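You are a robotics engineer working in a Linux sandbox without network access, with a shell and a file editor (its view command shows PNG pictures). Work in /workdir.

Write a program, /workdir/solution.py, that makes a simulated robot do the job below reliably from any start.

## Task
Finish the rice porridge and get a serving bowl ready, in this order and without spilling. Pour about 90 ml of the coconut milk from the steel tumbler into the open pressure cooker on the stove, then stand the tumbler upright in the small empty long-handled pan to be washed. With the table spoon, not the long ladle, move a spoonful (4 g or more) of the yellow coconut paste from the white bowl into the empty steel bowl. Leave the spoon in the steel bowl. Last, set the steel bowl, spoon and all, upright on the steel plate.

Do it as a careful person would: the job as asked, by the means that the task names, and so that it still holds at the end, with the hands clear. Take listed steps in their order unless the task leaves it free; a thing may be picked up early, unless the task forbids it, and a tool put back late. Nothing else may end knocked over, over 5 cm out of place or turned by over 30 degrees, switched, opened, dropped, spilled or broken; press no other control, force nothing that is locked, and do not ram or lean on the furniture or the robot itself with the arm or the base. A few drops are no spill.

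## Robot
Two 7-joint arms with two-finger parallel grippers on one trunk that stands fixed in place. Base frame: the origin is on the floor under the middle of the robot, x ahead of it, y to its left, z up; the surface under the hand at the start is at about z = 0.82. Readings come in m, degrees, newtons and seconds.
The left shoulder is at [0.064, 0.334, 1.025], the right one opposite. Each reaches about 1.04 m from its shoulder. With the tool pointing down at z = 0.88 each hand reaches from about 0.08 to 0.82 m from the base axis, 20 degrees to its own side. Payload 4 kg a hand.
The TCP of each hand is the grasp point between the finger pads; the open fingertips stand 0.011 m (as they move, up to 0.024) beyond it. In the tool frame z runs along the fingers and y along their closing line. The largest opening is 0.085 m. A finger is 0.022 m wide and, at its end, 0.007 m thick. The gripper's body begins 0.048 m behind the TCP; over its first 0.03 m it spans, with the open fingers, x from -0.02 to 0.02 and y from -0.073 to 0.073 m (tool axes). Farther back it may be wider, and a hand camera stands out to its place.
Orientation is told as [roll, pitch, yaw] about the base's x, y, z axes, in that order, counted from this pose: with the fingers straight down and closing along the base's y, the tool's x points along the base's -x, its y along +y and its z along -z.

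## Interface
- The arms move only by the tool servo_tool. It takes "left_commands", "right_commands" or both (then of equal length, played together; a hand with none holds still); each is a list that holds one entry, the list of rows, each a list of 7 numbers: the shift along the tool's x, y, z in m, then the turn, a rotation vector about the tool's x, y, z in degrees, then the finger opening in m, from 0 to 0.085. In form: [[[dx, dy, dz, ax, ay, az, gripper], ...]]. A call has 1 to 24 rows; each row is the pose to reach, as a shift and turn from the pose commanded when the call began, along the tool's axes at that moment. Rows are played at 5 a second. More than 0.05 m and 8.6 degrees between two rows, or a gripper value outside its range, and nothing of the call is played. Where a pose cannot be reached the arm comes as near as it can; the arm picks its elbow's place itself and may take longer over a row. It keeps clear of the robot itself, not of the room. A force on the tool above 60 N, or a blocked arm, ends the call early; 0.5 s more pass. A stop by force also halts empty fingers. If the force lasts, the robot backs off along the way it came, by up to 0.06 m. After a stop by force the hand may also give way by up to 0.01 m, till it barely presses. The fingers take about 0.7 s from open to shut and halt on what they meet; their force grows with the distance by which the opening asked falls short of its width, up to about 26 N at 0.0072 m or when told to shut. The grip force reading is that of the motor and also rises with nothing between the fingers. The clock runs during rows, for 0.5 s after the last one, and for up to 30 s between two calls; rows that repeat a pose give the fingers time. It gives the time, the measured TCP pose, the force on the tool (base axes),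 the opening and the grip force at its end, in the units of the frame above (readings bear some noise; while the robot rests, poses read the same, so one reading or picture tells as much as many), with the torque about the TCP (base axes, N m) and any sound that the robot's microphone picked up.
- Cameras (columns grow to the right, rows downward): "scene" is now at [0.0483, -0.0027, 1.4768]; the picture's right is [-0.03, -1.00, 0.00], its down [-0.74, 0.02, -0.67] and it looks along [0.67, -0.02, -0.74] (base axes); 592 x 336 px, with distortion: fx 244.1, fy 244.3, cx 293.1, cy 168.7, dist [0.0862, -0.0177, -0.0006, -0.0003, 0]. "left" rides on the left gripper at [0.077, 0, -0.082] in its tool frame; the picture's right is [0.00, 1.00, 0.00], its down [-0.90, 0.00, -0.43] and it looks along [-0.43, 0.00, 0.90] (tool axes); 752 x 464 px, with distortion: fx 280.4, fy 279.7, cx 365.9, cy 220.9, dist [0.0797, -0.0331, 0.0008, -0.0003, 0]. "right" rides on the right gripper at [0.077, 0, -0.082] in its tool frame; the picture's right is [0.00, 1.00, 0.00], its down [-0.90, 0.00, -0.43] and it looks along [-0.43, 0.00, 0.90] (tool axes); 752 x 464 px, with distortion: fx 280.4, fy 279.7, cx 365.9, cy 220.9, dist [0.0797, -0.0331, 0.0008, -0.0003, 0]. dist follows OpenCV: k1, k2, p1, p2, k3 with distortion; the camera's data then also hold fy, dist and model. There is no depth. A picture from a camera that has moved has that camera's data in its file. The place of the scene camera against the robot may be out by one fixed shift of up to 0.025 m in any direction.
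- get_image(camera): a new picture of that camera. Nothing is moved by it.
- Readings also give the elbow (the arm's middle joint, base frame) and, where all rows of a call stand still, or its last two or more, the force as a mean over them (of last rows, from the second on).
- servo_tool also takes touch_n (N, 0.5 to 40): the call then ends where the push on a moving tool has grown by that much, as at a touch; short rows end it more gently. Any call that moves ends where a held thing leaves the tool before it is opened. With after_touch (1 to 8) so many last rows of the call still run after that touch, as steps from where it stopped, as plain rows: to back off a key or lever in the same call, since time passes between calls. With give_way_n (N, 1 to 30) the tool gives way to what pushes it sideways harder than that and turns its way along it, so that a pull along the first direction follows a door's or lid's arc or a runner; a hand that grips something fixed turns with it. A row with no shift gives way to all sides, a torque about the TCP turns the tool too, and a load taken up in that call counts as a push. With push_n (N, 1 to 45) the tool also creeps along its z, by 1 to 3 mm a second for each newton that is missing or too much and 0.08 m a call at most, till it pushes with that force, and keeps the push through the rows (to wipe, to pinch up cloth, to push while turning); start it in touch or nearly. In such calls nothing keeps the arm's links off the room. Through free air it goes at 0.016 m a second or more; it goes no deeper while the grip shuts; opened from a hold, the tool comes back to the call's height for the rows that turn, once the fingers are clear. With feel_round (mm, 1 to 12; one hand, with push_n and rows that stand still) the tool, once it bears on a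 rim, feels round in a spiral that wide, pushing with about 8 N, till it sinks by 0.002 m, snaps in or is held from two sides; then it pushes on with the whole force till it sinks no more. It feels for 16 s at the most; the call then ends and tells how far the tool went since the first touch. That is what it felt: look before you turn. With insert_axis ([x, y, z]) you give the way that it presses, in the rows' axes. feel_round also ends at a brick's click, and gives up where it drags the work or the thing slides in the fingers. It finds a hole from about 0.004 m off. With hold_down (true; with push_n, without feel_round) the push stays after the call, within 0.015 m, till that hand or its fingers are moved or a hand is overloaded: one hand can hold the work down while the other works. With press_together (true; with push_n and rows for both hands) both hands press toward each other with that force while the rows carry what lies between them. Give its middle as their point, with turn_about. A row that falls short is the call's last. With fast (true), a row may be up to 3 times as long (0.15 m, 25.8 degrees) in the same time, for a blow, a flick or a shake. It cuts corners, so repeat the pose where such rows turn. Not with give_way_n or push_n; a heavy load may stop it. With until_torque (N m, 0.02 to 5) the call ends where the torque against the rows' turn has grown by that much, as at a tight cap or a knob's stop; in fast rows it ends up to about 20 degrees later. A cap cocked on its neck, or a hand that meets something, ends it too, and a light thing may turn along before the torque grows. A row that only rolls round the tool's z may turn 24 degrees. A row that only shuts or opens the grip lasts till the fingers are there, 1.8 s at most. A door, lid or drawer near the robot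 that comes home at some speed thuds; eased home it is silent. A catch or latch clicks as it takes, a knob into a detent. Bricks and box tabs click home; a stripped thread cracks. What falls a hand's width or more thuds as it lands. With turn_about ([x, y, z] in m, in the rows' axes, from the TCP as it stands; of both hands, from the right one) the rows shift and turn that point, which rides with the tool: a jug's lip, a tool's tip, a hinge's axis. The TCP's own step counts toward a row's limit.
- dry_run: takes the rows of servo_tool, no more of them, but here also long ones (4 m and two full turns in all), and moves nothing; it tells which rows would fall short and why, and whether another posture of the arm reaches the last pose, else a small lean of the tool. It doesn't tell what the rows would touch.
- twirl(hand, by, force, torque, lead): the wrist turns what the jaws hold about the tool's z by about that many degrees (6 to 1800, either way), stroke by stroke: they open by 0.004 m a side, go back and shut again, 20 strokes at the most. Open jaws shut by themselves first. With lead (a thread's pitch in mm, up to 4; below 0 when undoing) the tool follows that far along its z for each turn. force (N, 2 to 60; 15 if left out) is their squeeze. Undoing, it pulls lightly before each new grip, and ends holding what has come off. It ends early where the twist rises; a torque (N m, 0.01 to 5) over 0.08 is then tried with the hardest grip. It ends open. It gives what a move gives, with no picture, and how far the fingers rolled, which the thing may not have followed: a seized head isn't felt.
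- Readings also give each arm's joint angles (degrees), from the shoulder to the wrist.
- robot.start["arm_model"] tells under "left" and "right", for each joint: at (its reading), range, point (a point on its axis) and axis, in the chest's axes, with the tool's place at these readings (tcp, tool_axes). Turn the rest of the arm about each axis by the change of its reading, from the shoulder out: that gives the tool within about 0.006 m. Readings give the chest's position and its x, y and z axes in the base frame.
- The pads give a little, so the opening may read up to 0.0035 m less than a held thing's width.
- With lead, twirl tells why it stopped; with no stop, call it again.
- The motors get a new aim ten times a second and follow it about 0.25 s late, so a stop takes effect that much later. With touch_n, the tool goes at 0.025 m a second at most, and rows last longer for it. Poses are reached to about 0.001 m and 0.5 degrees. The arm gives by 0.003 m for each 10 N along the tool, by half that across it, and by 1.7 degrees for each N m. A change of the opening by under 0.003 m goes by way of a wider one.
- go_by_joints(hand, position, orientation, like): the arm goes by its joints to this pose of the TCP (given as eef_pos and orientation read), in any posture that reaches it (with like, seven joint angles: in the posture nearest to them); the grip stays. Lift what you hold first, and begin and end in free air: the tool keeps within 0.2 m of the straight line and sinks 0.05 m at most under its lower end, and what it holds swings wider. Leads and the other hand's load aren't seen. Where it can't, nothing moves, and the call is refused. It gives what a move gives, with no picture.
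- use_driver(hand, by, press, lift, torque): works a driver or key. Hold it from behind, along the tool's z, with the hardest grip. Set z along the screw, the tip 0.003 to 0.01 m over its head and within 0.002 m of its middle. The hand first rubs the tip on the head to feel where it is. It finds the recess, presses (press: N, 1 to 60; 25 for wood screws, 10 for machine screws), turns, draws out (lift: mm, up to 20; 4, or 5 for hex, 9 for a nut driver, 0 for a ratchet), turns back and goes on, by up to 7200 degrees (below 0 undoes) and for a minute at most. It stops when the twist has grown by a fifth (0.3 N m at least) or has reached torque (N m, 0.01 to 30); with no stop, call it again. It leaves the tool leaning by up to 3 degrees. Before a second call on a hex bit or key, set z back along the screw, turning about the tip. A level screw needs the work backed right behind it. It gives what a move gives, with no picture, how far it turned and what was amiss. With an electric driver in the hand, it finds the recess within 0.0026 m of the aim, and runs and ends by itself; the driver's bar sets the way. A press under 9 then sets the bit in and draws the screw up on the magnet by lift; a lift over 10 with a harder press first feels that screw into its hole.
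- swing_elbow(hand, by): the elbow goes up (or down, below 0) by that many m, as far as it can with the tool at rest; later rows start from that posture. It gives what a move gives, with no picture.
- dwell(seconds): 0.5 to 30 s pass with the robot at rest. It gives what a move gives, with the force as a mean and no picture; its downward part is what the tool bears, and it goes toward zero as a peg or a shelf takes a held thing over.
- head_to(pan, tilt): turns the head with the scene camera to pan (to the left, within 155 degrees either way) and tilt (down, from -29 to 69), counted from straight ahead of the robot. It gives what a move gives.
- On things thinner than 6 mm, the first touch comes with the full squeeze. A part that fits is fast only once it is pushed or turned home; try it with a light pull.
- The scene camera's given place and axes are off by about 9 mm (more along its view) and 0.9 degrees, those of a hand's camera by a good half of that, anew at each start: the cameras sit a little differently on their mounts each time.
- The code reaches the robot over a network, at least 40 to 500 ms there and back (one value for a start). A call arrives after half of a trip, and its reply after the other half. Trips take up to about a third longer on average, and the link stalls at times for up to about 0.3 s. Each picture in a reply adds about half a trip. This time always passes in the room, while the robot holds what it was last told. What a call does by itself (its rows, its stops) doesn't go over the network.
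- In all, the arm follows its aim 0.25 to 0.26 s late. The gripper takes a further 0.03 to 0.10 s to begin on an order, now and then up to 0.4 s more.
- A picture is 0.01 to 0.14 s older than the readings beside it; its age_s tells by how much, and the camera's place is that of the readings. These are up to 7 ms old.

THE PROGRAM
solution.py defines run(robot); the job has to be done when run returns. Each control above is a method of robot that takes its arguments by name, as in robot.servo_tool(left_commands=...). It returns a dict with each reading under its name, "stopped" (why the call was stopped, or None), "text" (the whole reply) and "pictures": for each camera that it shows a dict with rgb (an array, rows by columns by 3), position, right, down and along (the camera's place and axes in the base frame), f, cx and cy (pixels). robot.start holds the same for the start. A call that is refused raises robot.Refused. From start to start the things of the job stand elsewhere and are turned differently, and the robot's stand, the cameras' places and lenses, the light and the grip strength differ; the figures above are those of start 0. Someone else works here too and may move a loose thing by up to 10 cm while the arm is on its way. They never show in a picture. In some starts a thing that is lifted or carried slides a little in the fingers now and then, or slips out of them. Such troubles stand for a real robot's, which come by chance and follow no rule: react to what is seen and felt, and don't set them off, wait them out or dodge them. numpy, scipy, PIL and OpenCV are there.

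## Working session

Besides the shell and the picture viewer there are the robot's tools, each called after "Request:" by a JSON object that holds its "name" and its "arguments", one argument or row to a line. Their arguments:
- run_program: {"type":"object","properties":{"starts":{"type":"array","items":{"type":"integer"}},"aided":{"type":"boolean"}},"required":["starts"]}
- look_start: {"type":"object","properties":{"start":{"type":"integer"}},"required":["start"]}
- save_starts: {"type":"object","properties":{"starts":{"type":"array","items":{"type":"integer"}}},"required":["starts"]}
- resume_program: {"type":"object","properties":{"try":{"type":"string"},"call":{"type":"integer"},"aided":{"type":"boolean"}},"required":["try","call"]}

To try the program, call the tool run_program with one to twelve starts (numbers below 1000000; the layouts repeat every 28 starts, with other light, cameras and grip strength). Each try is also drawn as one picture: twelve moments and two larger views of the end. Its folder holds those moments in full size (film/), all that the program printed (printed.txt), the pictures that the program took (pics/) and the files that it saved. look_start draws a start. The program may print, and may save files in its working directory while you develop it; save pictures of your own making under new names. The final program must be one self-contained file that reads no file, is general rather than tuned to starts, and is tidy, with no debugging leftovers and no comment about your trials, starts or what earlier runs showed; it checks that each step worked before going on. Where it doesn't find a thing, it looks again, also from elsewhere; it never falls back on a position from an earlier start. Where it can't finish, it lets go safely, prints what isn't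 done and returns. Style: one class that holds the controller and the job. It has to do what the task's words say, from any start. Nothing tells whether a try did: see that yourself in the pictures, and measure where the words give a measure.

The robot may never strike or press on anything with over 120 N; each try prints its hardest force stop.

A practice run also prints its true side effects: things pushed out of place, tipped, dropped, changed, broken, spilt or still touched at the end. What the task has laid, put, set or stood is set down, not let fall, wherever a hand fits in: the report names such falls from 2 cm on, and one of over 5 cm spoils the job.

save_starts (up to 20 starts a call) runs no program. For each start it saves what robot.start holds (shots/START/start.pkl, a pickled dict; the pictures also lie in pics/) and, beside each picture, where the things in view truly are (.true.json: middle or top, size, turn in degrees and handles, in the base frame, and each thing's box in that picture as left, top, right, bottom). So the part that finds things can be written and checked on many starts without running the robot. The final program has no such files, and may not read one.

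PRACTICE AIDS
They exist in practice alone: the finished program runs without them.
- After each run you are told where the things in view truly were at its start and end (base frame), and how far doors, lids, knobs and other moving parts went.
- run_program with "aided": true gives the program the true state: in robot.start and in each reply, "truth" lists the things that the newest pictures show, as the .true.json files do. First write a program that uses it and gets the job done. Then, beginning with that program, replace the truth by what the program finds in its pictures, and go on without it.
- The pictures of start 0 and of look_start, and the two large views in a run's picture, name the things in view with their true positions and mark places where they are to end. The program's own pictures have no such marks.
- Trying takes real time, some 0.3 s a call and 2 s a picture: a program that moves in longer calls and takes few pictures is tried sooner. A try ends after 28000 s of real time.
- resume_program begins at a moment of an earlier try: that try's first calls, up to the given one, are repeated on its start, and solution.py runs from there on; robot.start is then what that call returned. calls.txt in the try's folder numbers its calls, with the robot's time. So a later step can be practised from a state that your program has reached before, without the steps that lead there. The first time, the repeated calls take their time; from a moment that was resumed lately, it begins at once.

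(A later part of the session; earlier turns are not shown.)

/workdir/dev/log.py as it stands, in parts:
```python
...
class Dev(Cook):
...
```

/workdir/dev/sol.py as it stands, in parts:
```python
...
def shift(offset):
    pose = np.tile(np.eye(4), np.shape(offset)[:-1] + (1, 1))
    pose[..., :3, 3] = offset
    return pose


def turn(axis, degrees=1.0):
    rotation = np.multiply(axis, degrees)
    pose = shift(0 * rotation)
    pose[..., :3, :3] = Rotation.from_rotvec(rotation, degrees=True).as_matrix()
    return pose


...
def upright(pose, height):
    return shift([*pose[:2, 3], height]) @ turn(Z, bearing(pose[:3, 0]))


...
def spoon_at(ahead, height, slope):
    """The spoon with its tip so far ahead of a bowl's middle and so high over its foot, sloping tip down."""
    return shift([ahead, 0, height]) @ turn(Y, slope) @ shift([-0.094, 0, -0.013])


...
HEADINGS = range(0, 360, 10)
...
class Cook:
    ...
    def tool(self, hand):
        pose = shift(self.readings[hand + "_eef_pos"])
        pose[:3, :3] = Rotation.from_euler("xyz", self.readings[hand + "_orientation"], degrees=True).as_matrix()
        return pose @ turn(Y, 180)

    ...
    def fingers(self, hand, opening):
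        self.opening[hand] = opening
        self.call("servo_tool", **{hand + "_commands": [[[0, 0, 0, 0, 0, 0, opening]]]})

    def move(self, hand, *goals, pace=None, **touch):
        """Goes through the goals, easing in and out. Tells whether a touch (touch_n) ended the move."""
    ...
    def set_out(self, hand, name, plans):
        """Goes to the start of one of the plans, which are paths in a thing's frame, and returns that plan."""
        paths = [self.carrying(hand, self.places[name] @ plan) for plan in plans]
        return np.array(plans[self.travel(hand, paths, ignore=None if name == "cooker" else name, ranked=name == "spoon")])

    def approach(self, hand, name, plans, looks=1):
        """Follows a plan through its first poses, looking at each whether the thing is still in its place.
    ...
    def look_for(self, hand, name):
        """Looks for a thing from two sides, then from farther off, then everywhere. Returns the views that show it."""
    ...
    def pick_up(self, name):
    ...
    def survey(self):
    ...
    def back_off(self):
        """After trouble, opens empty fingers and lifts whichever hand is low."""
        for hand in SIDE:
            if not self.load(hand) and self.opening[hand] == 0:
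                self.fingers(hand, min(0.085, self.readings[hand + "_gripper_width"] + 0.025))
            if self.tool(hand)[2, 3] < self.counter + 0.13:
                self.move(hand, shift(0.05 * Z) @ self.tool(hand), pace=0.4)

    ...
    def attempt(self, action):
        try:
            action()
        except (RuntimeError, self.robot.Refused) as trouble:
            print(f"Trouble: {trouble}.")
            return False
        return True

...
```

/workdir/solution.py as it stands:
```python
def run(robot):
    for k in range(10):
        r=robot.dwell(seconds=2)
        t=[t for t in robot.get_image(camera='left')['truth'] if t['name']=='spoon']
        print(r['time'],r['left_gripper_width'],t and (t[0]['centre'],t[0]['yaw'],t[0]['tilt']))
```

```bash
cd /workdir; sed -n 330,660p dev/sol.py
```

```text
    """The pose that fits the outline best, and its rating. Spans limit the shift and the turn about the pivot."""
    count = min(41, int(2400 ** (1 / np.count_nonzero(spans))) // 2 * 2 + 1)
    grid = np.array(list(itertools.product(*[np.linspace(-1, 1, count) if span else [0] for span in spans])))
    middle = np.zeros(6)
    for part, gap in ((1, 3), (0.4, 1.5), (0.15, 1)):
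        tried = middle + part * grid
        poses = pose @ shift(pivot + (tried * spans)[:, :3]) @ turn((tried * spans)[:, 3:]) @ inv(shift(pivot))
        ratings = rate(views, place(poses, outline), gap)
        best = np.argmax(ratings - 0.02 * norm(tried, axis=1))
        middle = tried[best]
    return poses[best], ratings[best]


def yellow_share(views, rim):
    """How much of the opening within a rim looks yellow."""
    yellow = seen = 0
    for view in views:
        if rim[:, 2].max() < view.pose[2, 3] and (place(inv(view.pose), rim)[:, 2] > 0.02).all():
            inside = cv2.fillConvexPoly(np.zeros_like(view.free), pixels(view, rim).astype(np.int32), 1) & view.free
            yellow, seen = yellow + np.sum(inside & (view.yellow > 0.3)), seen + inside.sum()
    return yellow / (seen + 1)


# ---------------------------------------------------------------- the job

MILK_ML, PASTE_G = 90, 4
LIP_LAG = 2.8  # the milk stands a little over the lip before it runs, which takes this much more tilt
HAND = {"tumbler": "right", "spoon": "left", "steel bowl": "left"}
OPENING = {"tumbler": 0.085, "spoon": 0.024, "steel bowl": 0.03}
WIDTH = {"tumbler": (0.055, 0.073), "spoon": (0.004, 0.016), "steel bowl": (0.0015, 0.009)}
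HEADINGS = range(0, 360, 10)
SCAN = [(0.46, 0.3, 1.18, 0, 24), (0.5, 0.16, 1.18, 65, 28),  # x, y, z, heading and pitch of the left hand
        (0.57, 0.17, 1.26, -20, 52), (0.44, 0.34, 1.15, -70, 35)]


class Cook:
    """Moves the arms, keeps track of where the things are, and does the job."""

    def __init__(self, robot):
        self.robot = robot
        self.readings = dict(robot.start)
        self.opening = {hand: 0.085 for hand in SIDE}
        self.mount = {hand: np.eye(4) for hand in SIDE}  # corrects the given pose of the hand's camera
        self.counter = 0.82
        self.places = {}  # poses of the things, as last seen or left
        self.held = {}  # poses in the tool's frame: the gripped thing, then what rides in it
        self.fallen = set()  # what got away from the fingers, and may lie anyhow
        self.milk = self.milk_to_keep = None  # millilitres in the tumbler
        self.spoon_laid = False

    # ---- moving

    def call(self, control, **arguments):
        reply = getattr(self.robot, control)(**arguments)
        self.readings.update(reply)
        return reply

    def tool(self, hand):
        pose = shift(self.readings[hand + "_eef_pos"])
        pose[:3, :3] = Rotation.from_euler("xyz", self.readings[hand + "_orientation"], degrees=True).as_matrix()
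        return pose @ turn(Y, 180)

    def load(self, hand):
        """The name of the thing that this hand grips, if any."""
        return next((name for name in self.held if HAND[name] == hand), None)

    def carrying(self, hand, poses):
        """The tool poses that put the gripped thing at these poses. An empty hand stands for itself."""
        return np.array(poses) @ inv(self.held.get(self.load(hand), np.eye(4)))

    def rows(self, hand, poses):
        steps = np.hstack(between(self.tool(hand), poses)).tolist()
        return {hand + "_commands": [[[*step, self.opening[hand]] for step in steps]]}

    def fingers(self, hand, opening):
        self.opening[hand] = opening
        self.call("servo_tool", **{hand + "_commands": [[[0, 0, 0, 0, 0, 0, opening]]]})

    def move(self, hand, *goals, pace=None, **touch):
        """Goes through the goals, easing in and out. Tells whether a touch (touch_n) ended the move."""
        length, poses_at = along([self.tool(hand), *goals], pace or (0.55 if self.load(hand) else 1))
        calls = int(np.ceil(length / 22))
        count = np.arange(np.ceil(length / calls) + 2) + 1
        ease = np.cumsum(np.minimum(np.minimum(count, count[::-1]), 3))
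        for done in range(calls):
            poses = poses_at((done + ease / ease[-1]) / calls)
            stopped = self.call("servo_tool", **self.rows(hand, poses), **touch)["stopped"]
            self.check_grip(hand)
            if stopped and touch and "as much as was asked" in self.readings["text"]:
                return True
            off, skew = map(norm, between(self.tool(hand), poses[-1]))
            if stopped or off > 0.012 or skew > 4:
                raise RuntimeError(f"the {hand} hand did not get there: {stopped or 'out of reach'}")
        return False

    def check_grip(self, hand):
        name = self.load(hand)
        if name and self.readings[hand + "_gripper_width"] < (0.04 if name == "tumbler" else 0.0012):
            self.places.update({thing: upright(self.tool(hand) @ grip, self.counter) for thing, grip in self.held.items()})
            self.fallen.add(name)
            self.held = {}
            raise RuntimeError(f"the {name} has slipped out of the fingers")

    def fits(self, hand, name):
        return WIDTH[name][0] < self.readings[hand + "_gripper_width"] < WIDTH[name][1]

    def unwind(self, hand):
        """Takes an empty hand from high over the counter to the side, into a posture with room to move."""
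        pose = aim([0.53, 0.65 * SIDE[hand], 1.12], 35 * SIDE[hand], 10)
        angles = Rotation.from_matrix((pose @ turn(Y, 180))[:3, :3]).as_euler("xyz", degrees=True)
        self.call("go_by_joints", hand=hand, position=pose[:3, 3].tolist(), orientation=angles.tolist(), like=EASY_POSTURE)

    # ---- planning

    def obstacles(self, ignore):
        for name, pose in self.places.items():
            middle, foot = pose[:3, 3], pose[2, 3]
            if name in self.held or name == ignore:
                continue
            if name == "spoon":
                tail, tip = place(pose, SPOON_EDGE[[0, -1]])
                yield tail, tip, 0.012, 0, max(tail[2], tip[2]) + 0.005
            elif name == "cooker":
                yield middle, middle, 0.105, 0, foot + 0.255
                yield middle, place(pose, 0.26 * X), 0.022, foot + 0.2, foot + 0.255
                yield middle - Y, middle + Y, 0.195, 0, foot + 0.11  # the stove, with its knobs
            else:
                yield middle, middle, RIMS[name][0], 0, foot + RIMS[name][1] + 0.002
        if "pan" in self.places:
            yield *place(self.places["pan"], np.outer([0.07, 0.2], X)), 0.017, 0, self.counter + 0.1

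    def parts(self, hand):
        """Fingers and load as convex sets of points in the tool's frame."""
        load = [place(grip, part) for name, grip in self.held.items() if HAND[name] == hand for part in BODIES[name]]
        return finger_parts(self.readings[hand + "_gripper_width"]), load

    def nearness(self, hand, path, ignore):
        """Grows as hand and load come near other things along a path: about 1 at 1 cm, and 3 where they touch."""
        length, poses_at = along(path, 0.7)
        points = place(poses_at(np.linspace(0, 1, int(length) + 2)), np.vstack([HAND_BODY, *itertools.chain(*self.parts(hand))]))
        clearance = np.min([capsule_distance(points, *obstacle).min(axis=1) for obstacle in self.obstacles(ignore)], axis=0)
        tight = np.maximum(0, (0.035 - clearance) / 0.03) ** 4
        return tight.sum() / 10 + tight.max()

    def strain(self, hand, paths):
        """For each path: grows with its length, near the joints' limits and with the elbow low, upright or inward."""
        arm, chest = self.robot.start["arm_model"][hand], self.readings["chest position"]
        lengths, poses = zip(*((length, poses_at(np.linspace(0, 1, 50))) for length, poses_at in map(along, paths)))
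        angles, joints = follow(arm, self.readings[hand + "_joint angles"], inv(shift(chest)) @ np.array(poses))
        low, high = np.transpose(arm["range"])
        room, elbow = np.minimum(angles - low, high - angles), joints[:, :, 3]
        tight = np.dstack([(28 - room) / 20, (0.2 - elbow[..., 2]) / 0.15, 1.2 - angles[..., 5] / 25]).clip(0, 1.3) ** 4
        awkward = np.clip([(28 - angles[:, -1, 1]) / 40, (0.35 - SIDE[hand] * elbow[:, -1, 1]) / 0.4,
                           *(abs(angles[:, -1, ::2].T) - 90) / 100], 0, 1) ** 2
        return 0.015 * np.array(lengths) + tight.max(axis=1).sum(axis=1) + awkward.sum(axis=0)

    def reaches(self, hand, path):
        poses = along(path)[1](np.linspace(0, 1, 25)[1:])
        return not self.robot.dry_run(**self.rows(hand, poses)).get(f"{hand} hand would fall short")

    def travel(self, hand, paths, ignore=None, ranked=False):
        """Goes to the start of the path that is best reached and followed, and returns its number.

        Of ranked paths, the earlier ones are preferred.
        """
        start = self.tool(hand)
        near = [self.nearness(hand, [path[0], *path], ignore) + 0.3 * ranked * k for k, path in enumerate(paths)]
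        options = [(k, [start, *way]) for k, path in enumerate(paths) if near[k] < 3 for way in ways(start, path[0])]
        strains = self.strain(hand, [[*way, *paths[k]] for k, way in options]) if options else []
        queue = sorted((strain + near[k], False, k, number) for number, (strain, (k, _)) in enumerate(zip(strains, options)))
        refused = []
        while queue and len(refused) < 20:
            cost, weighed, k, number = heapq.heappop(queue)
            way = options[number][1]
            if not weighed:
                tight = self.nearness(hand, way, None)
                heapq.heappush(queue, (cost + 2 * tight + tight**3, True, k, number))
            elif refused.count(k) < 3:
                if self.reaches(hand, [*way, *paths[k]]):
                    self.move(hand, *way[1:])
                    return k
                refused.append(k)
        raise RuntimeError(f"there is no free way for the {hand} hand")

    def set_out(self, hand, name, plans):
        """Goes to the start of one of the plans, which are paths in a thing's frame, and returns that plan."""
        paths = [self.carrying(hand, self.places[name] @ plan) for plan in plans]
        return np.array(plans[self.travel(hand, paths, ignore=None if name == "cooker" else name, ranked=name == "spoon")])

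    def approach(self, hand, name, plans, looks=1):
        """Follows a plan through its first poses, looking at each whether the thing is still in its place.

        Returns the tool poses of the whole plan, fitted to what was last seen.
        """
        for _ in range(3):
            plan = self.set_out(hand, name, plans)
            for k in range(looks):
                if k:
                    self.move(hand, self.carrying(hand, self.places[name] @ plan[k]))
                if not self.spot(name, [self.look(hand)], 0.015):
                    break
            else:
                return self.carrying(hand, self.places[name] @ plan)
            self.move(hand, shift(0.05 * Z) @ self.tool(hand))
            self.look_for(hand, name)
        raise RuntimeError(f"the {name} is not where it was seen")

    # ---- seeing

    def photo(self, hand):
        self.call("dwell", seconds=0.6)
        return make_view(self.call("get_image", camera=hand)["pictures"][hand], self.mount[hand])

    def look(self, hand):
        """A view of the room. The same picture shows how the gripped thing now sits in the fingers."""
        view = self.photo(hand)
        if self.load(hand):
            self.measure_grip(hand, view)
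        return without(view, [place(self.tool(hand), part) for part in itertools.chain(*self.parts(hand))])

    def measure_grip(self, hand, view):
        self.check_grip(hand)
        name, tool = self.load(hand), self.tool(hand)
        if not self.fits(hand, name):
            self.put_back(hand)
            raise RuntimeError(f"the {name} has twisted in the fingers")
        outline, spans = IN_HAND[name]
        pose, rating = settle([view], outline, tool @ self.held[name], spans, place(inv(self.held[name]), 0.012 * Z))
        if name == "tumbler":
            pose = self.measure_milk(view, pose)
        if rating > 0.15:
            slide = inv(tool) @ pose @ inv(self.held[name])
            self.held = {thing: slide @ grip for thing, grip in self.held.items()}

    def measure_milk(self, view, pose):
        """Reads the milk's level by the size of its dark disc. Returns the tumbler's pose, leaning as the disc shows."""
        rim, eye = place(pose, RIMS["tumbler"][1] * Z), view.pose[:3, 3]
        start = shift(place(pose, 0.036 * Z)) @ turn(Z, bearing(pose[:3, 0]))
        disc, rating = settle([view], circle(0.03), start, [0.016, 0.004, 0.04, 0, 0, 0])
        self.milk = None
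        if rating < 0.2:
            return pose
        sight = disc[:3, 3] - eye
        scale = brentq(lambda scale: 0.03 * scale - inner_radius(norm(eye + scale * sight - rim)), 0.5, 1.5)
        axis = pose[:3, :3].T @ (rim - eye - scale * sight)
        self.milk = millilitres(norm(axis))
        top = shift(RIMS["tumbler"][1] * Z)
        return pose @ top @ turn(Y, bearing(axis[[2, 0]])) @ inv(top)

    def spot(self, name, views, reach=None, least=0.36):
        """Finds a thing within reach of where it last was, or else anywhere. Notes its place and tells if it did."""
        if reach:
            middle, reach = self.places[name][:3, 3], np.array([reach, reach])
        else:
            middle, reach = np.array([0.9 if name == "cooker" else 0.5, 0, self.counter]), np.array([0.28, 0.72])
        outline, cell = OUTLINES[name], 0.0025 if name == "spoon" else 0.002
        margin = int(abs(outline[:, :2]).max() / cell) + 3
        half = np.ceil(reach / cell).astype(int)
        size = tuple((2 * (half + margin) + 1).tolist())
        edges = edge_map(views, middle + [*-(half + margin) * cell, outline[:, 2].mean()], cell, size)
        yaws = np.arange(0, 360, 5) if name == "spoon" else [0]
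        parts = [(SPOON_BOWL, 0.7), (SPOON_STEM, 0.3)] if name == "spoon" else [(spaced(outline, 400), 1)]
        scores = np.array([np.prod([match_map(edges, place(turn(Z, yaw), part), cell) ** weight for part, weight in parts], axis=0)
                           for yaw in yaws])[:, margin:-margin, margin:-margin]
        for _ in range(4):
            k, row, col = np.unravel_index(scores.argmax(), scores.shape)
            pose = shift(middle + [*([col, row] - half) * cell, 0]) @ turn(Z, yaws[k])
            self.seen = (name, scores.max(), pose)
            if scores.max() < least:
                break
            if self.could_be(name, pose, views):
                spans = [0.004, 0.004, 0, 0, 0, 5 * (name == "spoon")]
                pose = settle(views, outline, pose, spans)[0]
                self.places[name] = pose @ turn(Z, self.handle(name, pose, views, len(views) > 1)) if name in HANDLES else pose
                return True
            scores[:, max(0, row - 10):row + 11, max(0, col - 10):col + 11] = 0
        return False

    def spot_leaning_spoon(self, bowl, views, least=0.14):
        """Finds the spoon by its handle, where that leans over a bowl's rim. Notes its place and tells if it did."""
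        radius, height = RIMS[bowl]
        on_rim = self.places[bowl] @ turn(np.outer(np.arange(0, 360, 2.5), Z)) @ shift([-radius, 0, height])
        leans = [turn(Z, skew) @ turn(Y, slope) @ shift([0.012, 0, -0.0105]) for skew in range(-36, 37, 3) for slope in (12, 19, 26, 33)]
        poses = (on_rim[:, None] @ np.array(leans)).reshape(-1, 4, 4)
        fits = [settle(views, SPOON, pose, [0.022, 0.003, 0.004, 0, 5, 3], (-0.012, 0, 0.012))
                for pose in poses[np.argsort(-rate_handle(views, poses, SPOON_HANDLE, 2.5))[:3]]]
        pose = max(fits, key=lambda fit: fit[1])[0]
        rating = rate_handle(views, pose[None], SPOON_HANDLE)[0]
        self.seen = ("laid", rating, pose)
        if rating > least:
            self.places["spoon"] = pose
        return rating > least

    def found(self, name, views, reach=None):
        """Like spot, but minds that the spoon may lean in a bowl."""
        if not self.spot(name, views, reach):
            return name == "spoon" and any(self.spot_leaning_spoon(bowl, views, 0.3) for bowl in ("white bowl", "steel bowl"))
        if name == "steel bowl" and self.spoon_laid:
            self.spot_leaning_spoon(name, views)
        return True

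    def could_be(self, name, pose, views):
        """The bowls and the pan have much the same rim. Only the white bowl is full of yellow."""
        alike = ("white bowl", "steel bowl", "pan")
        if name not in alike:
            return True
        taken = any(norm((self.places[other] - pose)[:2, 3]) < 0.04 for other in alike if other != name and other in self.places)
        return not taken and (yellow_share(views, place(pose, OUTLINES[name])) > 0.25) == (name == "white bowl")

    def handle(self, name, pose, views, afresh):
        """The bearing of a handle. Of the cooker's it only matters whether it sticks out toward the robot."""
        if not afresh:
            return bearing(self.places[name][:3, 0])
        yaws = np.arange(90, 270) if name == "cooker" else np.arange(360)
        return yaws[rate_handle(views, pose @ turn(np.outer(yaws, Z)), HANDLES[name]).argmax()]

    def scan(self, hand):
        """Views of the whole counter, from an empty hand that starts and ends parked."""
        views, side = [], SIDE[hand]
        for x, y, z, heading, pitch in SCAN:
            self.move(hand, aim([x, y * side, z], heading * side, pitch))
            views.append(self.look(hand))
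        self.unwind(hand)
        return views

    def look_for(self, hand, name):
        """Looks for a thing from two sides, then from farther off, then everywhere. Returns the views that show it."""
        load = self.load(hand)
        level = self.carrying(hand, np.eye(4)) if load else aim([0, 0, 0], 0, 30)
        eye = level @ inv(self.tool(hand)) @ self.photo(hand).pose
        views = []
```

```bash
cd /workdir; sed -n 660,969p dev/sol.py
```

```text
        views = []
        for far, reach in ((0.3, 0.13), (0.42, 0.25)):
            stands = [shift(-place(eye, [aside, -0.3 * far, far])) @ (np.eye(4) if load else level) for aside in (-0.09, 0.09)]
            plan = self.set_out(hand, name, [turn(Z, heading) @ stands for heading in HEADINGS])
            views.append(self.look(hand))
            self.move(hand, self.carrying(hand, self.places[name] @ plan[1]))
            views.append(self.look(hand))
            if self.found(name, views, reach):
                return views
        if not load:
            self.park(hand)
            views += self.scan(hand)
            if self.found(name, views):
                return views
        raise RuntimeError(f"the {name} is not to be seen")

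    def calibrate(self, views):
        """Fits the cameras' mounts and the counter's height, so that all views agree on the counter's grain."""
        def gaps(fix):
            for hand, part in zip(SIDE, (fix[:6], fix[6:12])):
                self.mount[hand] = shift(0.005 * part[:3]) @ turn(part[3:], 0.5)
                for view in views[hand]:
                    view.pose = view.given @ self.mount[hand]
            self.counter = 0.82 + 0.003 * fix[12]
            return np.concatenate([(on_level(a, spots_a, self.counter) - on_level(b, spots_b, self.counter))[:, :2].ravel()
                                   for a, b, spots_a, spots_b in pairs] + [0.0003 * fix])

        fix = np.zeros(13)
        for scales in ((0.003, 0.001), (0.0005,)):
            pairs = grain_matches(views["left"] + views["right"], self.counter)
            for scale in scales:
                fix = least_squares(gaps, fix, loss="cauchy", f_scale=scale).x
            agreeing = np.sum(abs(gaps(fix)) < 0.0007)
        if agreeing < 200:
            raise RuntimeError("the views of the counter do not agree")

    def paste_in_bowl(self, view):
        """The grams of paste in the steel bowl, by the footprint of its dome."""
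        cell, half = 0.0005, 90
        corner = place(self.places["steel bowl"], np.array([-half * cell, -half * cell, 0.01]))
        yellow = from_above(view, view.yellow * view.free, corner, cell, (2 * half, 2 * half)) > 0.18
        yellow = cv2.morphologyEx(yellow.astype(np.uint8), cv2.MORPH_OPEN, cv2.getStructuringElement(cv2.MORPH_ELLIPSE, (15, 15)))
        heaps = cv2.findContours(yellow, cv2.RETR_EXTERNAL, cv2.CHAIN_APPROX_SIMPLE)[0]
        radius = cell * np.sqrt(max((cv2.contourArea(heap) for heap in heaps), default=0) / np.pi)
        return 1.4e6 * radius**3

    # ---- picking up and setting down

    def spoon_leans(self):
        return self.places["spoon"][2, 3] > self.counter + 0.015

    def grasps(self, name):
        """Plans to pick a thing up: two poses to look from, then the grasp."""
        if name == "spoon":
            grasp = [-0.046, 0, 0.021] if self.spoon_leans() else [-0.041, 0, 0.026]
            return [[aim(grasp + height * Z, 0, pitch) for height in (0.15, 0.05, 0)] for pitch in (36, 28, 20, 12, 4)]
        if name == "tumbler":
            grasps = [aim([-0.003, 0, 0.063], 0, 53)]
        else:
            grasps = [shift([0, 0.0635 * side, 0.051]) @ turn(X, -17 * side) @ aim([-0.0002 * pitch, 0, 0], 0, pitch)
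                      for side in (1, -1) for pitch in (10, 30)]
        return [[turn(Z, heading) @ grasp @ shift(-back * Z) for back in (0.15, 0.07, 0)] for grasp in grasps for heading in HEADINGS]

    def pick_up(self, name):
        hand = HAND[name]
        if name in self.held:
            return
        self.fingers(hand, OPENING[name])
        if name in self.fallen:
            self.look_for(hand, name)
        leaning = name == "spoon" and self.spoon_leans()
        _, near, grasp = self.approach(hand, name, self.grasps(name), looks=0 if leaning else 2)
        if leaning:
            self.move(hand, near)
        if name == "spoon" and not leaning:
            self.straddle_spoon(hand, grasp)
        elif self.move(hand, grasp, pace=0.15, touch_n=3):
            raise RuntimeError(f"the fingers met something on their way to the {name}")
        self.fingers(hand, 0.0)
        if not self.fits(hand, name):
            self.fallen.add(name)
            raise RuntimeError(f"the fingers have missed the {name}")
        self.fallen.discard(name)
        tool = self.tool(hand)
        grip = inv(tool) @ self.places[name]
        riders = {"spoon": inv(tool) @ self.places["spoon"]} if name == "steel bowl" else {}
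        self.held = {name: grip @ turn(Z, bearing(grip[1, :3]) + 90), **riders}
        self.move(hand, shift(0.04 * Z) @ tool, pace=0.25)
        self.measure_grip(hand, self.photo(hand))

    def straddle_spoon(self, hand, grasp):
        """Brings the fingertips down to the counter on both sides of the handle."""
        if "spoon" in self.fallen:  # it may have come to rest askew, so the shut fingers first press it level
            self.fingers(hand, 0.0)
            self.move(hand, shift(0.02 * Z) @ grasp, pace=0.4)
            self.touch_down(hand, shift(0.006 * Z) @ grasp, 3, "the spoon")
            self.move(hand, shift(0.02 * Z) @ grasp)
            self.fingers(hand, OPENING["spoon"])
        self.move(hand, shift(0.012 * Z) @ grasp, pace=0.4)
        self.touch_down(hand, grasp, 2, "the counter")
        self.move(hand, shift(0.001 * Z) @ self.tool(hand))

    def touch_down(self, hand, goal, newtons, what):
        """Lowers the tool until it bears, which has to be at about the height of the goal."""
        touched = self.move(hand, shift(-0.012 * Z) @ goal, pace=0.08, touch_n=newtons)
        if not touched or self.tool(hand)[2, 3] > goal[2, 3] + 0.012:
            raise RuntimeError(f"{what} was not felt where it should be")

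    def release(self, hand):
        """Opens the fingers just enough and draws them back along their own line."""
        name, tool = self.load(hand), self.tool(hand)
        self.places.update({thing: tool @ grip for thing, grip in self.held.items()})
        self.held = {}
        self.fingers(hand, min(OPENING[name], self.readings[hand + "_gripper_width"] + 0.014))
        self.move(hand, tool @ shift(-0.09 * Z), pace=0.3)

    def put_back(self, hand):
        """Sets the gripped thing down where it was picked up."""
        down = self.carrying(hand, self.places[self.load(hand)])
        self.travel(hand, [[shift(0.04 * Z) @ down]])
        self.move(hand, shift(-0.015 * Z) @ down, pace=0.1, touch_n=2)
        self.release(hand)

    def stand_on(self, name, base, floor, leeway):
        """Stands a thing on the middle of another one, whose floor is so high. Returns views that show it there."""
        hand = HAND[name]
        if name in self.held or norm((self.places[name] - self.places[base])[:2, 3]) > leeway:
            self.pick_up(name)
            over = RIMS[base][1] + 0.03
            asides = [[-0.07, 0.08, 0], [-0.07, -0.08, 0]] if name == "tumbler" else [[-0.05, 0, 0.04]]
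            retreat = floor * Z - 0.17 * self.held[name][2, :3]
            plans = [turn(Z, heading) @ shift(np.array([np.add(aside, [0, 0, over + 0.02]), over * Z, floor * Z, retreat]))
                     for aside in asides for heading in HEADINGS]
            _, above, down, _ = self.approach(hand, base, plans)
            self.move(hand, above)
            if self.move(hand, shift(0.02 * Z) @ down, pace=0.15, touch_n=3):
                raise RuntimeError(f"the {name} met something over the {base}")
            self.touch_down(hand, down, 2.5, f"the {base}")
            self.release(hand)
            self.places[name] = upright(self.places[name], self.counter + floor)
            views = [self.look(hand)]
            self.move(hand, self.tool(hand) @ shift(-0.08 * Z))
            views.append(self.look(hand))
        else:
            views = self.look_for(hand, base)
        for thing in (name, base):
            if not self.spot(thing, views, 0.015, least=0.2):  # steel on steel shows faint edges
                views = self.look_for(hand, thing)
        if norm((self.places[name] - self.places[base])[:2, 3]) > leeway:
            raise RuntimeError(f"the {name} does not stand on the {base}")
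        return views

    def park(self, hand):
        self.travel(hand, [[aim([0.5, 0.42 * SIDE[hand], 1.12], heading, 20)] for heading in HEADINGS[::3]])
        self.unwind(hand)

    # ---- the steps

    def survey(self):
        self.places = {}
        for hand in SIDE:
            self.unwind(hand)
        views = {hand: self.scan(hand) for hand in SIDE}
        self.calibrate(views)
        missing = [name for name in OUTLINES if not self.spot(name, views["left"] + views["right"])]
        if missing:
            raise RuntimeError("not found: " + ", ".join(missing))

    def pours(self, onset, tilt):
        """Plans that tip the tumbler sideways, where the pads bear its weight.

        The lip comes forward and down as the tumbler tips, and is over the cooker before the milk reaches it.
        """
        toward = place(turn(Z, 78), X)
        lip = RIMS["tumbler"][0] * toward + RIMS["tumbler"][1] * Z
        near = inv(self.places["cooker"])[:3, :3] @ [-0.93, -0.36, 0]
        angles = np.r_[np.linspace(0, onset - 4, 4), np.linspace(onset + 4, tilt, 4)]
        lips = [(0.045 + 0.0018 * max(0, onset + 4 - angle)) * near + (0.315 + 0.001 * max(0, 55 - angle)) * Z for angle in angles]
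        tipped = turn(np.outer(angles, np.cross(Z, toward))) @ shift(-lip)
        return [shift(np.array(lips)) @ turn(Z, heading) @ tipped for heading in HEADINGS]

    def pour_milk(self):
        hand = HAND["tumbler"]
        self.pick_up("tumbler")
        for further in (0, 2, 4, 6):
            self.measure_grip(hand, self.photo(hand))
            if self.milk is None:
                raise RuntimeError("the milk's level is not to be seen")
            keep = self.milk_to_keep or self.milk - MILK_ML
            if self.milk < keep + 15:
                print(f"Poured {MILK_ML + keep - self.milk:.0f} ml of coconut milk.")
                return
            path = self.approach(hand, "cooker", self.pours(tilt_holding(self.milk), tilt_holding(keep) + LIP_LAG + further))
            self.move(hand, *path[1:4])
            self.milk_to_keep = keep
            self.move(hand, *path[4:], pace=0.18)
            self.call("dwell", seconds=5)
            self.move(hand, *path[-2:3:-1])
            self.move(hand, *path[3::-1])
        raise RuntimeError("too little milk has run out")

    def stand_tumbler(self):
        self.stand_on("tumbler", "pan", 0.005, 0.035)
        self.park(HAND["tumbler"])

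    def move_paste(self):
        hand = HAND["spoon"]
        self.pick_up("spoon")
        scoop = [spoon_at(*tip) for tip in (
            (0.055, 0.11, 0), (-0.02, 0.09, 30), (-0.02, 0.036, 48), (-0.015, 0.011, 46), (0.005, 0.01, 37),
            (0.028, 0.012, 29), (0.04, 0.021, 23), (0.047, 0.033, 16), (0.04, 0.075, 0), (0.04, 0.09, 0))]
        empty = [spoon_at(*tip) for tip in (
            (0.055, 0.1, 0), (0.03, 0.085, 0), (0.015, 0.055, 20), (0, 0.03, 40), (-0.008, 0.03, 60), (-0.015, 0.03, 78))]
        for deeper, enough in ((0, 1.5), (0.002, 1.3), (0.004, 1.15)):
            path = self.approach(hand, "white bowl", [shift(-deeper * Z) @ turn(Z, heading) @ scoop for heading in HEADINGS])
            self.move(hand, *path[1:3], pace=0.7)
            self.move(hand, *path[3:], pace=0.3)
            self.call("dwell", seconds=4)
            plans = [turn(Z, heading) @ [*empty, shift([-0.015, side * 0.035, 0]) @ empty[0]] for side in (1, -1) for heading in HEADINGS]
            path = self.approach(hand, "steel bowl", plans)
            self.move(hand, *path[1:-1])
            self.call("dwell", seconds=3)
            self.move(hand, *path[-3:0:-1], path[-1], pace=0.8)
            grams = self.paste_in_bowl(self.look(hand))
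            if grams > enough * PASTE_G:
                print(f"Moved about {grams:.0f} g of coconut paste.")
                return
        raise RuntimeError("too little paste has come into the steel bowl")

    def lay_spoon(self, bowl):
        """Leans the spoon against a bowl's rim, with its tip on the floor."""
        hand = HAND["spoon"]
        lay = [spoon_at(0.055, 0.1, 0), spoon_at(0.032, 0.06, 24), spoon_at(0.032, 0.022, 25), spoon_at(0.032, 0.008, 25)]
        path = self.approach(hand, bowl, [turn(Z, heading) @ lay for heading in HEADINGS])
        self.move(hand, *path[1:3])
        self.move(hand, path[3], pace=0.06, touch_n=1.5)
        self.release(hand)

    def leave_spoon(self):
        hand, views = HAND["spoon"], []
        if "spoon" in self.held:
            self.lay_spoon("steel bowl")
            views.append(self.look(hand))
            self.move(hand, shift(0.06 * Z) @ self.tool(hand))
            views.append(self.look(hand))
        self.check_spoon(views)

    def check_spoon(self, views):
        """Makes sure that the spoon is in the steel bowl. If it is not, it is picked up for another try."""
        self.spoon_laid = False
        if not (views and self.spot_leaning_spoon("steel bowl", views)):
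            if not self.spot_leaning_spoon("steel bowl", self.look_for(HAND["spoon"], "steel bowl")):
                self.fallen.add("spoon")
                self.pick_up("spoon")
                raise RuntimeError("the spoon was not in the steel bowl")
        self.spoon_laid = True

    def serve_bowl(self):
        if not self.spoon_laid:
            self.leave_spoon()
        self.check_spoon(self.stand_on("steel bowl", "plate", 0.002, 0.03))
        self.park(HAND["steel bowl"])

    def back_off(self):
        """After trouble, opens empty fingers and lifts whichever hand is low."""
        for hand in SIDE:
            if not self.load(hand) and self.opening[hand] == 0:
                self.fingers(hand, min(0.085, self.readings[hand + "_gripper_width"] + 0.025))
            if self.tool(hand)[2, 3] < self.counter + 0.13:
                self.move(hand, shift(0.05 * Z) @ self.tool(hand), pace=0.4)

    def let_go(self):
        """Sets down what is held, the spoon in the paste's own bowl, and takes the hands clear."""
        if self.load(HAND["spoon"]) == "spoon":
            self.attempt(lambda: self.lay_spoon("white bowl"))
        for hand in SIDE:
            if self.load(hand):
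                self.put_back(hand)
            if self.places:
                self.park(hand)

    def attempt(self, action):
        try:
            action()
        except (RuntimeError, self.robot.Refused) as trouble:
            print(f"Trouble: {trouble}.")
            return False
        return True

    def work(self):
        steps = [("find the things", self.survey),
                 ("pour the coconut milk into the cooker", self.pour_milk),
                 ("stand the tumbler in the pan", self.stand_tumbler),
                 ("move a spoonful of paste into the steel bowl", self.move_paste),
                 ("leave the spoon in the steel bowl", self.leave_spoon),
                 ("set the steel bowl on the plate", self.serve_bowl)]
        for number, (_, step) in enumerate(steps):
            for _ in range(6):
                if self.attempt(step):
                    break
                self.attempt(self.back_off)
            else:
                self.attempt(self.let_go)
                print("Not done: " + "; ".join(name for name, _ in steps[number:]) + ".")
                return
        print("The job is done.")


def run(robot):
    Cook(robot).work()
```

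```bash
cd /workdir; cat dev/log.py; echo ------; cat dev/drop.py; echo ------; cat dev/kk.sh; echo -----; cat dev/ksim.py; cat dev/br.py; cat dev/pv.py; ls runs
```

```text
# ---- development only
import pickle, traceback
np.set_printoptions(precision=3,suppress=True,linewidth=200)
_LOG=open('log.txt','w'); _P=[]; WEIGH=0
def _log(*a): print(*a,file=_LOG,flush=True)
def _truth(c,L):
    for t in L or []:
        if 'centre' not in t or 'yaw' not in t: continue
        p=np.array(t['centre']); n=t['name']
        k={'tumbl':'tumbler','press':'cooker','milk ':'pan','white':'white bowl'}.get(n[:5],n).replace('steel plate','plate')
        if k=='pan': p=p-place(turn(Z,t['yaw']),np.array([0.0752,-0.0038,0]))
        if k=='cooker':
            if 'cooker' in c.T: continue
            p=p+[0.058,-0.009,0]
        c.T[k]=(p,t['yaw'],t['tilt'])
class Dev(Cook):
    T={}; milk=None
    def call(s,control,**a):
        r=super().call(control,**a); s.n=getattr(s,'n',0)+1
        if control=='get_image':
            _truth(s,r.get('truth')); h=a['camera']; pic=dict(r['pictures'][h]); pic['rgb']=cv2.imencode('.png',pic['rgb'])[1]
            _P.append(dict(hand=h,pic=pic,T=dict(s.T),tool=s.tool(h),width=s.readings[h+'_gripper_width'],mount=s.mount[h],held=dict(s.held),places=dict(s.places),counter=s.counter,time=s.readings['time'],where=[f.name for f in traceback.extract_stack()][-8:-1]))
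            _log('%.0f'%s.readings['time'],'pic',len(_P)-1,h,'call',s.n)
        elif r.get('stopped'): _log('%.0f'%s.readings['time'],'stop',r['stopped'][:70],[s.readings[h+k] for h in SIDE if h+'_commands' in a for k in('_eef_pos','_force','_gripper_width')])
        if 'sound' in r.get('text','') : _log('   SOUND',[l for l in r['text'].split('\n') if 'sound' in l])
        return r
    def reaches(s,hand,path):
        s.n+=1; real=s.robot
        class R:
            def dry_run(_,**a): s.dry=real.dry_run(**a); return s.dry
        s.robot=R()
        try: ok=super().reaches(hand,path)
        finally: s.robot=real
        if not ok: _log('   dry_run says no: heading %.0f'%bearing(place(turn(Z,90),path[-1][:3,1])),s.readings[hand+'_joint angles'],s.dry['text'].replace('\n',' | ')[:600])
        return ok
    def spot_leaning_spoon(s,bowl,views,least=0.14):
        ok=super().spot_leaning_spoon(bowl,views,least); t=s.T.get('spoon'); P=s.seen[2]
        _log('   laid',bowl,len(views),ok,'%.2f'%s.seen[1],'yaw %.0f'%bearing(P[:3,0]),'' if t is None else 'true %d %d err %s'%(*t[1:],(place(P,0.009*Z)-t[0])*1000)); return ok
    def could_be(s,*a):
        s.seen0=s.seen; return super().could_be(*a)
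    def spot(s,name,views,reach=None,least=0.36):
        ok=super().spot(name,views,reach,least); P=s.places[name] if ok else s.seen[2]; t=s.T.get(name)
        _log('   spot',name,len(views),reach,ok,'%.2f'%s.seen[1],P[:2,3],'%.0f'%bearing(P[:3,0]),'' if t is None else 'err %s yaw %.0f'%((P[:2,3]-t[0][:2])*1000,t[1]))
        return ok
    def measure_grip(s,hand,view):
        n=s.load(hand); g=s.held[n]; super().measure_grip(hand,view); d=between(g,s.held[n]); P=s.tool(hand)@s.held[n]; t=s.T.get(n)
        _log('   grip',n,d[0]*1000,d[1],'w %.4f'%s.readings[hand+'_gripper_width'],'milk %s'%(s.milk and round(s.milk,1)) if n=='tumbler' else '','' if t is None else 'err %s tilt %d/%.0f'%((place(P,Z*{'tumbler':0.046,'spoon':0.009,'steel bowl':0.025}[n])-t[0])*1000,t[2],np.degrees(np.arccos(min(1,P[2,2])))))
        if WEIGH and n=='tumbler' and traceback.extract_stack()[-2].name in('pick_up','pour_milk'):
            _log('   weigh %.3f'%np.mean([s.call('dwell',seconds=30)[hand+'_mean force'][2] for _ in range(WEIGH)]))
    def travel(s,hand,paths,ignore=None,ranked=False):
        st=s.tool(hand); mv=s.move; W=[]; t0=s.readings['time']
        s.move=lambda h,*g,**k:(W.extend(g),_log('%.0f'%s.readings['time'],'go way near %.1f'%s.nearness(hand,[st,*g],None)),mv(h,*g,**k))
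        try: k=super().travel(hand,paths,ignore,ranked)
        finally: del s.move
        p=paths[k]
        _log('%.0f'%s.readings['time'],'at',ignore,'heading %.0f pitch %.0f'%(bearing(place(turn(Z,90),p[0][:3,1])),np.degrees(np.arccos(-p[0][2,2]))),'near %.1f'%s.nearness(hand,[p[0],*p],ignore),s.readings[hand+'_joint angles'])
        return k
    def paste_in_bowl(s,v):
        g=super().paste_in_bowl(v); _log('   paste %.1f'%g); return g
    def calibrate(s,v):
        super().calibrate(v); _log('   counter %.4f'%s.counter)
    def attempt(s,action):
        def f():
            try: action()
            except Exception as e: _log('%.0f'%s.readings['time'],'TROUBLE',e,'call',s.n,[(s.readings[h+'_gripper_width'],s.readings[h+'_joint angles']) for h in SIDE]); raise
        _log('%.0f'%s.readings['time'],'==',action.__name__,'call',getattr(s,'n',0)); return super().attempt(f)
def run(robot):
    c=Dev(robot)
    try: c.work()
    finally: pickle.dump(_P,open('pics.pkl','wb'))
------

# ---- experiment: lets the spoon go over the white bowl and photographs how it lies
def run(robot):
    c=Dev(robot); rng=np.random.default_rng(int(robot.start['left_joint angles'][0]*10))
    try:
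        c.survey(); h='left'
        for n in range(4):
            c.pick_up('spoon') if n==0 else None
            path=c.approach(h,'white bowl',[turn(Z,a)@[spoon_at(rng.uniform(0.03,0.06),0.1,0)] for a in HEADINGS])
            c.move(h,path[0]@shift([0,rng.uniform(-0.02,0.02),0]))
            P=c.tool(h)@c.held['spoon']; c.held={}; c.fingers(h,0.04); c.places['spoon']=upright(P,c.counter)
            c.move(h,shift(0.06*Z)@c.tool(h))
            c.attempt(lambda:c.look_for(h,'spoon'))
            break
    finally: pickle.dump(_P,open('pics.pkl','wb'))
------
#!/bin/sh
cd /workdir; m=$(( ($1+$2)/2 ))
OMP_NUM_THREADS=1 python3 dev/ksim.py $1 $m > out/k0.txt & OMP_NUM_THREADS=1 python3 dev/ksim.py $m $2 > out/k1.txt; wait
cat out/k0.txt out/k1.txt > out/k.txt
python3 - <<'P'
import re,numpy as np
L=[l.split('#')[0] for l in open('/workdir/out/k.txt')]
V=np.array([[float(x) for x in re.match(r'(\d+) elbow (\S+) q2 (\S+) room (\S+) no (\d+) near (\S+)',l).groups()] for l in L])
print(len(L),'fail',sum('FAIL' in l for l in L),'trouble',sum('Trouble' in l for l in L),'elbow<1.1',(V[:,1]<1.1).sum(),'q2<-20',(V[:,2]<-20).sum(),'room<6',(V[:,3]<6).sum(),'no>0',(V[:,4]>0).sum(),'near>1.5',(V[:,5]>1.5).sum())
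for l,v in zip(L,V):
    if 'Trouble' in l or v[1]<1.1 or v[4]>2 or v[5]>1.5: print(l[:110])
P
-----
"""kinematic stand-in: python3 dev/ksim.py first last"""
import sys,pickle,time
from sol import *
import sol,kin
np.set_printoptions(precision=0,suppress=True,linewidth=200)
L=pickle.load(open('/workdir/out/layouts.pkl','rb'))
def layout(s):
    out={}
    for n,t in L[s].items():
        k={'tumbl':'tumbler','press':'cooker','milk ':'pan','white':'white bowl'}.get(n[:5],n).replace('steel plate','plate')
        if k not in OUTLINES: continue
        p=np.array([*t['centre'][:2],0.82]); yaw=t['yaw']
        if k=='pan': p=p-place(turn(Z,t['yaw']),np.array([0.0752,-0.0038,0]))
        if k=='cooker': p=p+[0.058,-0.009,0]; yaw=157
        out[k]=shift(p)@turn(Z,yaw if k in('pan','cooker','spoon') else 0)
    return out
BASE=[layout(s) for s in range(20)]
def foot(k,P):
    if k=='spoon': return [(place(P,x*X),0.02) for x in(-.085,-.04,0,.04,.075)]
    return [(P[:3,3],RIMS[k][0])]+([(place(P,x*X),0.02) for x in(.1,.15,.2)] if k=='pan' else [])
def rand(seed):
    if seed<20: return dict(BASE[seed])
    rng=np.random.default_rng(seed); ck=BASE[rng.integers(20)]['cooker']
    while True:
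        out={'cooker':ck}
        for k in BASE[0]:
            if k=='cooker': continue
            B=BASE[rng.integers(20)]; P=B[k].copy(); P[:2,3]+=(ck-B['cooker'])[:2,3]+rng.normal(0,0.03,2)
            out[k]=P@turn(Z,rng.uniform(0,360) if k in('pan','spoon') else 0)
        F=[(k,*f) for k in out if k!='cooker' for f in foot(k,out[k])]
        if all(ck[0,3]-0.63<p[0]-r+0.0 and p[0]+r<ck[0,3]-0.195 for _,p,r in F) and all(a==b or norm(p-q)>r+t+0.015 for a,p,r in F for b,q,t in F): return out
class Robot:
    Refused=KeyError
    def __init__(r,seed):
        r.A,r.start=kin.arms(seed%20); r.q={h:np.array(r.start[h+'_joint angles']) for h in SIDE}; r.w={h:.085 for h in SIDE}; r.low=9; r.q2=99; r.no=0; r.room=99; r.rng=np.random.default_rng(seed)
    def pose(r,h,q):
        p,R,P,_=r.A[h].fk(q); T=shift(p); T[:3,:3]=R; return T,P
    def reply(r):
        o={'stopped':None,'text':''}
        for h in SIDE:
            T,P=r.pose(h,r.q[h]); o.update({h+'_eef_pos':T[:3,3],h+'_orientation':Rotation.from_matrix((T@turn(Y,180))[:3,:3]).as_euler('xyz',degrees=True),h+'_joint angles':r.q[h].copy(),h+'_gripper_width':r.w[h],h+'_elbow':P[3]})
        return o
    def play(r,h,rows,real):
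        q=r.q[h]; T=r.pose(h,q)[0]; path=[T]+[T@shift(x[:3])@turn(x[3:6]) for x in rows]; n,at=along(path); worst=0
        for G in at(np.linspace(0,1,int(n*1.5)+2)[1:]):
            q,e=r.A[h].ik(G[:3,3],G[:3,:3],q,n=12); worst=max(worst,e)
            if real: r.low=min(r.low,r.pose(h,q)[1][3,2]); r.q2=min(r.q2,q[1]); r.room=min(r.room,(q-r.A[h].rng[:,0]).min(),(r.A[h].rng[:,1]-q).min())
        if real: r.q[h]=q
        return worst
    def servo_tool(r,touch_n=None,**a):
        (k,rows),=a.items(); h=k.split('_')[0]; r.play(h,rows[0],True); r.w[h]=rows[0][-1][6] or (0.066 if h=='right' else 0.008); return r.reply()
    def dry_run(r,**a):
        (k,rows),=a.items(); h=k.split('_')[0]; bad=r.play(h,rows[0],False)>0.003; r.no+=bad
        return {h+' hand would fall short':'x'} if bad else {}
    def dwell(r,seconds): return {}
    def go_by_joints(r,hand,position,orientation,like):
        R=Rotation.from_euler('xyz',orientation,degrees=True).as_matrix()@turn(Y,180)[:3,:3]
        r.q[hand]=r.A[hand].ik(np.array(position),R,like)[0]; return r.reply()
    def swing_elbow(r,hand,by):
        A=r.A[hand]; q=r.q[hand]; T,P=r.pose(hand,q); goal=P[3,2]+by
        for _ in range(200):
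            tp,_,P,Ax=A.fk(q); n=np.linalg.svd(np.vstack([np.cross(Ax,tp-P).T,Ax.T]))[2][-1]
            best=min((A.ik(T[:3,3],T[:3,:3],q+sg*2*n) for sg in(1,-1)),key=lambda x:abs(A.fk(x[0])[2][3,2]-goal)+10*x[1])[0]
            if abs(A.fk(best)[2][3,2]-goal)>abs(P[3,2]-goal)-3e-4: break
            q=best
        r.q[hand]=q; return r.reply()
class F(Cook):
    def photo(s,h): return sol.SimpleNamespace(pose=s.tool(h))
    def look(s,h): pass
    def calibrate(s,v): pass
    def spot(s,name,views,reach=None,least=0):
        if not reach: s.places[name]=s.truth[name]
        return True
    def spot_leaning_spoon(s,*a): return True
    def check_grip(s,h): pass
    def fits(s,h,n): return True
    def measure_grip(s,h,v): s.milk=60 if s.tool('right')[0,3]>0.72 and s.tool('right')[2,3]>1.05 else 150
    def paste_in_bowl(s,v): return 8
    def touch_down(s,h,g,*a): s.move(h,g)
    def travel(s,hand,paths,ignore=None,ranked=False):
        st=s.tool(hand); mv=s.move; W=[]
        s.move=lambda h,*g,**k:(W.extend(g),mv(h,*g,**k))
        try: k=super().travel(hand,paths,ignore,ranked)
        finally: del s.move
        p=paths[k]; a,b=s.nearness(hand,[p[0],*p],ignore),s.nearness(hand,[st,*W],None); s.near=max(s.near,a,b)
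        s.out.append('%s%.0f/%.0f n%.1f/%.1f %s'%((ignore or '-')[:2],bearing(place(turn(Z,90),p[0][:3,1])),np.degrees(np.arcsin(p[0][2,0])),a,b,','.join('%.0f'%x for x in s.readings[hand+'_joint angles']))); return k
if __name__=='__main__':
  for seed in range(int(sys.argv[1]),int(sys.argv[2])):
    r=Robot(seed); c=F(r); c.truth=rand(seed); c.out=[]; c.near=0; msg=[]; sol.print=lambda *a:msg.extend(a); t=time.time()
    c.work(); msg=[m for m in msg if m[:3] not in('Pou','Mov','The')]
    print(seed,'elbow %.2f q2 %.0f room %.0f no %d near %.1f %.0fs'%(r.low,r.q2,r.room,r.no,c.near,time.time()-t),*msg[:2],'FAIL' if any('Not done' in m for m in msg) else '','#',' | '.join(c.out),flush=True)
"""brief of logs: python3 dev/br.py 011 [patterns]"""
import sys,glob,re
for f in sorted(glob.glob('/workdir/runs/%s*/log.txt'%sys.argv[1]),key=lambda f:(f.split('_start')[0],int(re.findall(r'start(\d+)',f)[0]))):
    print('#',f.split('/')[-2]); pat=sys.argv[2] if len(sys.argv)>2 else 'TROUBLE|False|dry_run|SOUND'
    for l in open(f):
        if re.search(pat,l): print('  ',re.sub(' +',' ',l.strip())[:170])
"""python3 dev/pv.py run out ncols scale idx..."""
import sys,pickle,cv2,numpy as np,glob
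sys.path.insert(0,'/workdir/dev')
def load(run):
    if not run.startswith('runs'): run='runs/'+run
    P=pickle.load(open('/workdir/'+run+'/pics.pkl','rb'))
    for p in P: p['pic']['rgb']=cv2.imdecode(p['pic']['rgb'],1)
    return P
def grid(ims,nc,out):
    h=max(i.shape[0] for i in ims); w=max(i.shape[1] for i in ims); nr=-(-len(ims)//nc)
    G=np.zeros((nr*h,nc*w,3),np.uint8)
    for k,i in enumerate(ims): G[k//nc*h:k//nc*h+i.shape[0],k%nc*w:k%nc*w+i.shape[1]]=i
    cv2.imwrite(out,G[...,::-1])
if __name__=='__main__':
    P=load(sys.argv[1]); ims=[]; s=float(sys.argv[4])
    for k in map(int,sys.argv[5:]):
        im=cv2.resize(P[k]['pic']['rgb'],None,fx=s,fy=s,interpolation=cv2.INTER_AREA if s<1 else cv2.INTER_CUBIC)
        cv2.putText(im,str(k),(4,16),0,0.6,(255,255,0),2); ims.append(im)
    grid(ims,int(sys.argv[3]),sys.argv[2])
002_start0
003_start0
004_start0
005_start0
006_start0
007_start0
008_start0
009_start0
009_start1
009_start10
009_start11
009_start2
009_start3
009_start4
009_start5
009_start6
009_start7
009_start8
009_start9
010_start0
011_start1
011_start2
011_start3
011_start4
011_start5
011_start6
012_start1
012_start10
012_start11
012_start12
012_start13
012_start7
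012_start8
012_start9
013_start0
014_start12
014_start14
014_start15
014_start4
014_start8
014_start9
015_start16
015_start17
015_start18
015_start19
015_start28
015_start29
015_start30
015_start31
015_start32
015_start33
015_start34
015_start35
016_start16
016_start2
016_start5
016_start9
017_start16
```

```bash
cd /workdir; python3 - <<'P'
s=open('dev/sol.py').read()
def rep(a,b):
    global s
    assert s.count(a)==1,(a,s.count(a)); s=s.replace(a,b)
rep('''    def set_out(self, hand, name, plans):''','''    def set_out(self, hand, name, plans, ranked=False):''')
rep('''ignore=None if name == "cooker" else name, ranked=name == "spoon")])''','''None if name == "cooker" else name, ranked)])''')
rep('''            plan = self.set_out(hand, name, plans)
            for k in range(looks):''','''            plan = self.set_out(hand, name, plans, ranked=name == "spoon")
            for k in range(looks):''')
rep('''        if name in self.fallen:
            self.look_for(hand, name)
''','''        if name in self.fallen:
            self.places[name] = upright(self.places[name], self.counter)
            self.look_for(hand, name)
''')
open('dev/sol.py','w').write(s)
P
cat > dev/drop.py <<'P'

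# ---- experiment: lets the spoon go over a bowl, then goes on with the job
def run(robot):
    c=Dev(robot); rng=np.random.default_rng(int(robot.start['left_joint angles'][0]*10))
    try:
        c.survey(); h='left'
        c.pick_up('spoon')
        path=c.approach(h,'white bowl',[turn(Z,a)@[spoon_at(rng.uniform(0.03,0.06),0.1,0)] for a in HEADINGS])
        c.move(h,path[0]@shift([0,rng.uniform(-0.02,0.02),0]))
        P=c.tool(h)@c.held['spoon']; c.held={}; c.fingers(h,0.04); c.places['spoon']=upright(P,c.counter); c.fallen.add('spoon')
        c.back_off()
        for step in (c.move_paste,c.leave_spoon):
            for _ in range(4):
                if c.attempt(step): break
                c.attempt(c.back_off)
    finally: pickle.dump(_P,open('pics.pkl','wb'))
P
cat dev/sol.py dev/log.py dev/drop.py > solution.py; time dev/kk.sh 0 12
```

```text
12 fail 0 trouble 0 elbow<1.1 0 q2<-20 0 room<6 0 no>0 0 near>1.5 0
real	1m13.081s
user	2m22.840s
sys	0m0.821s
```

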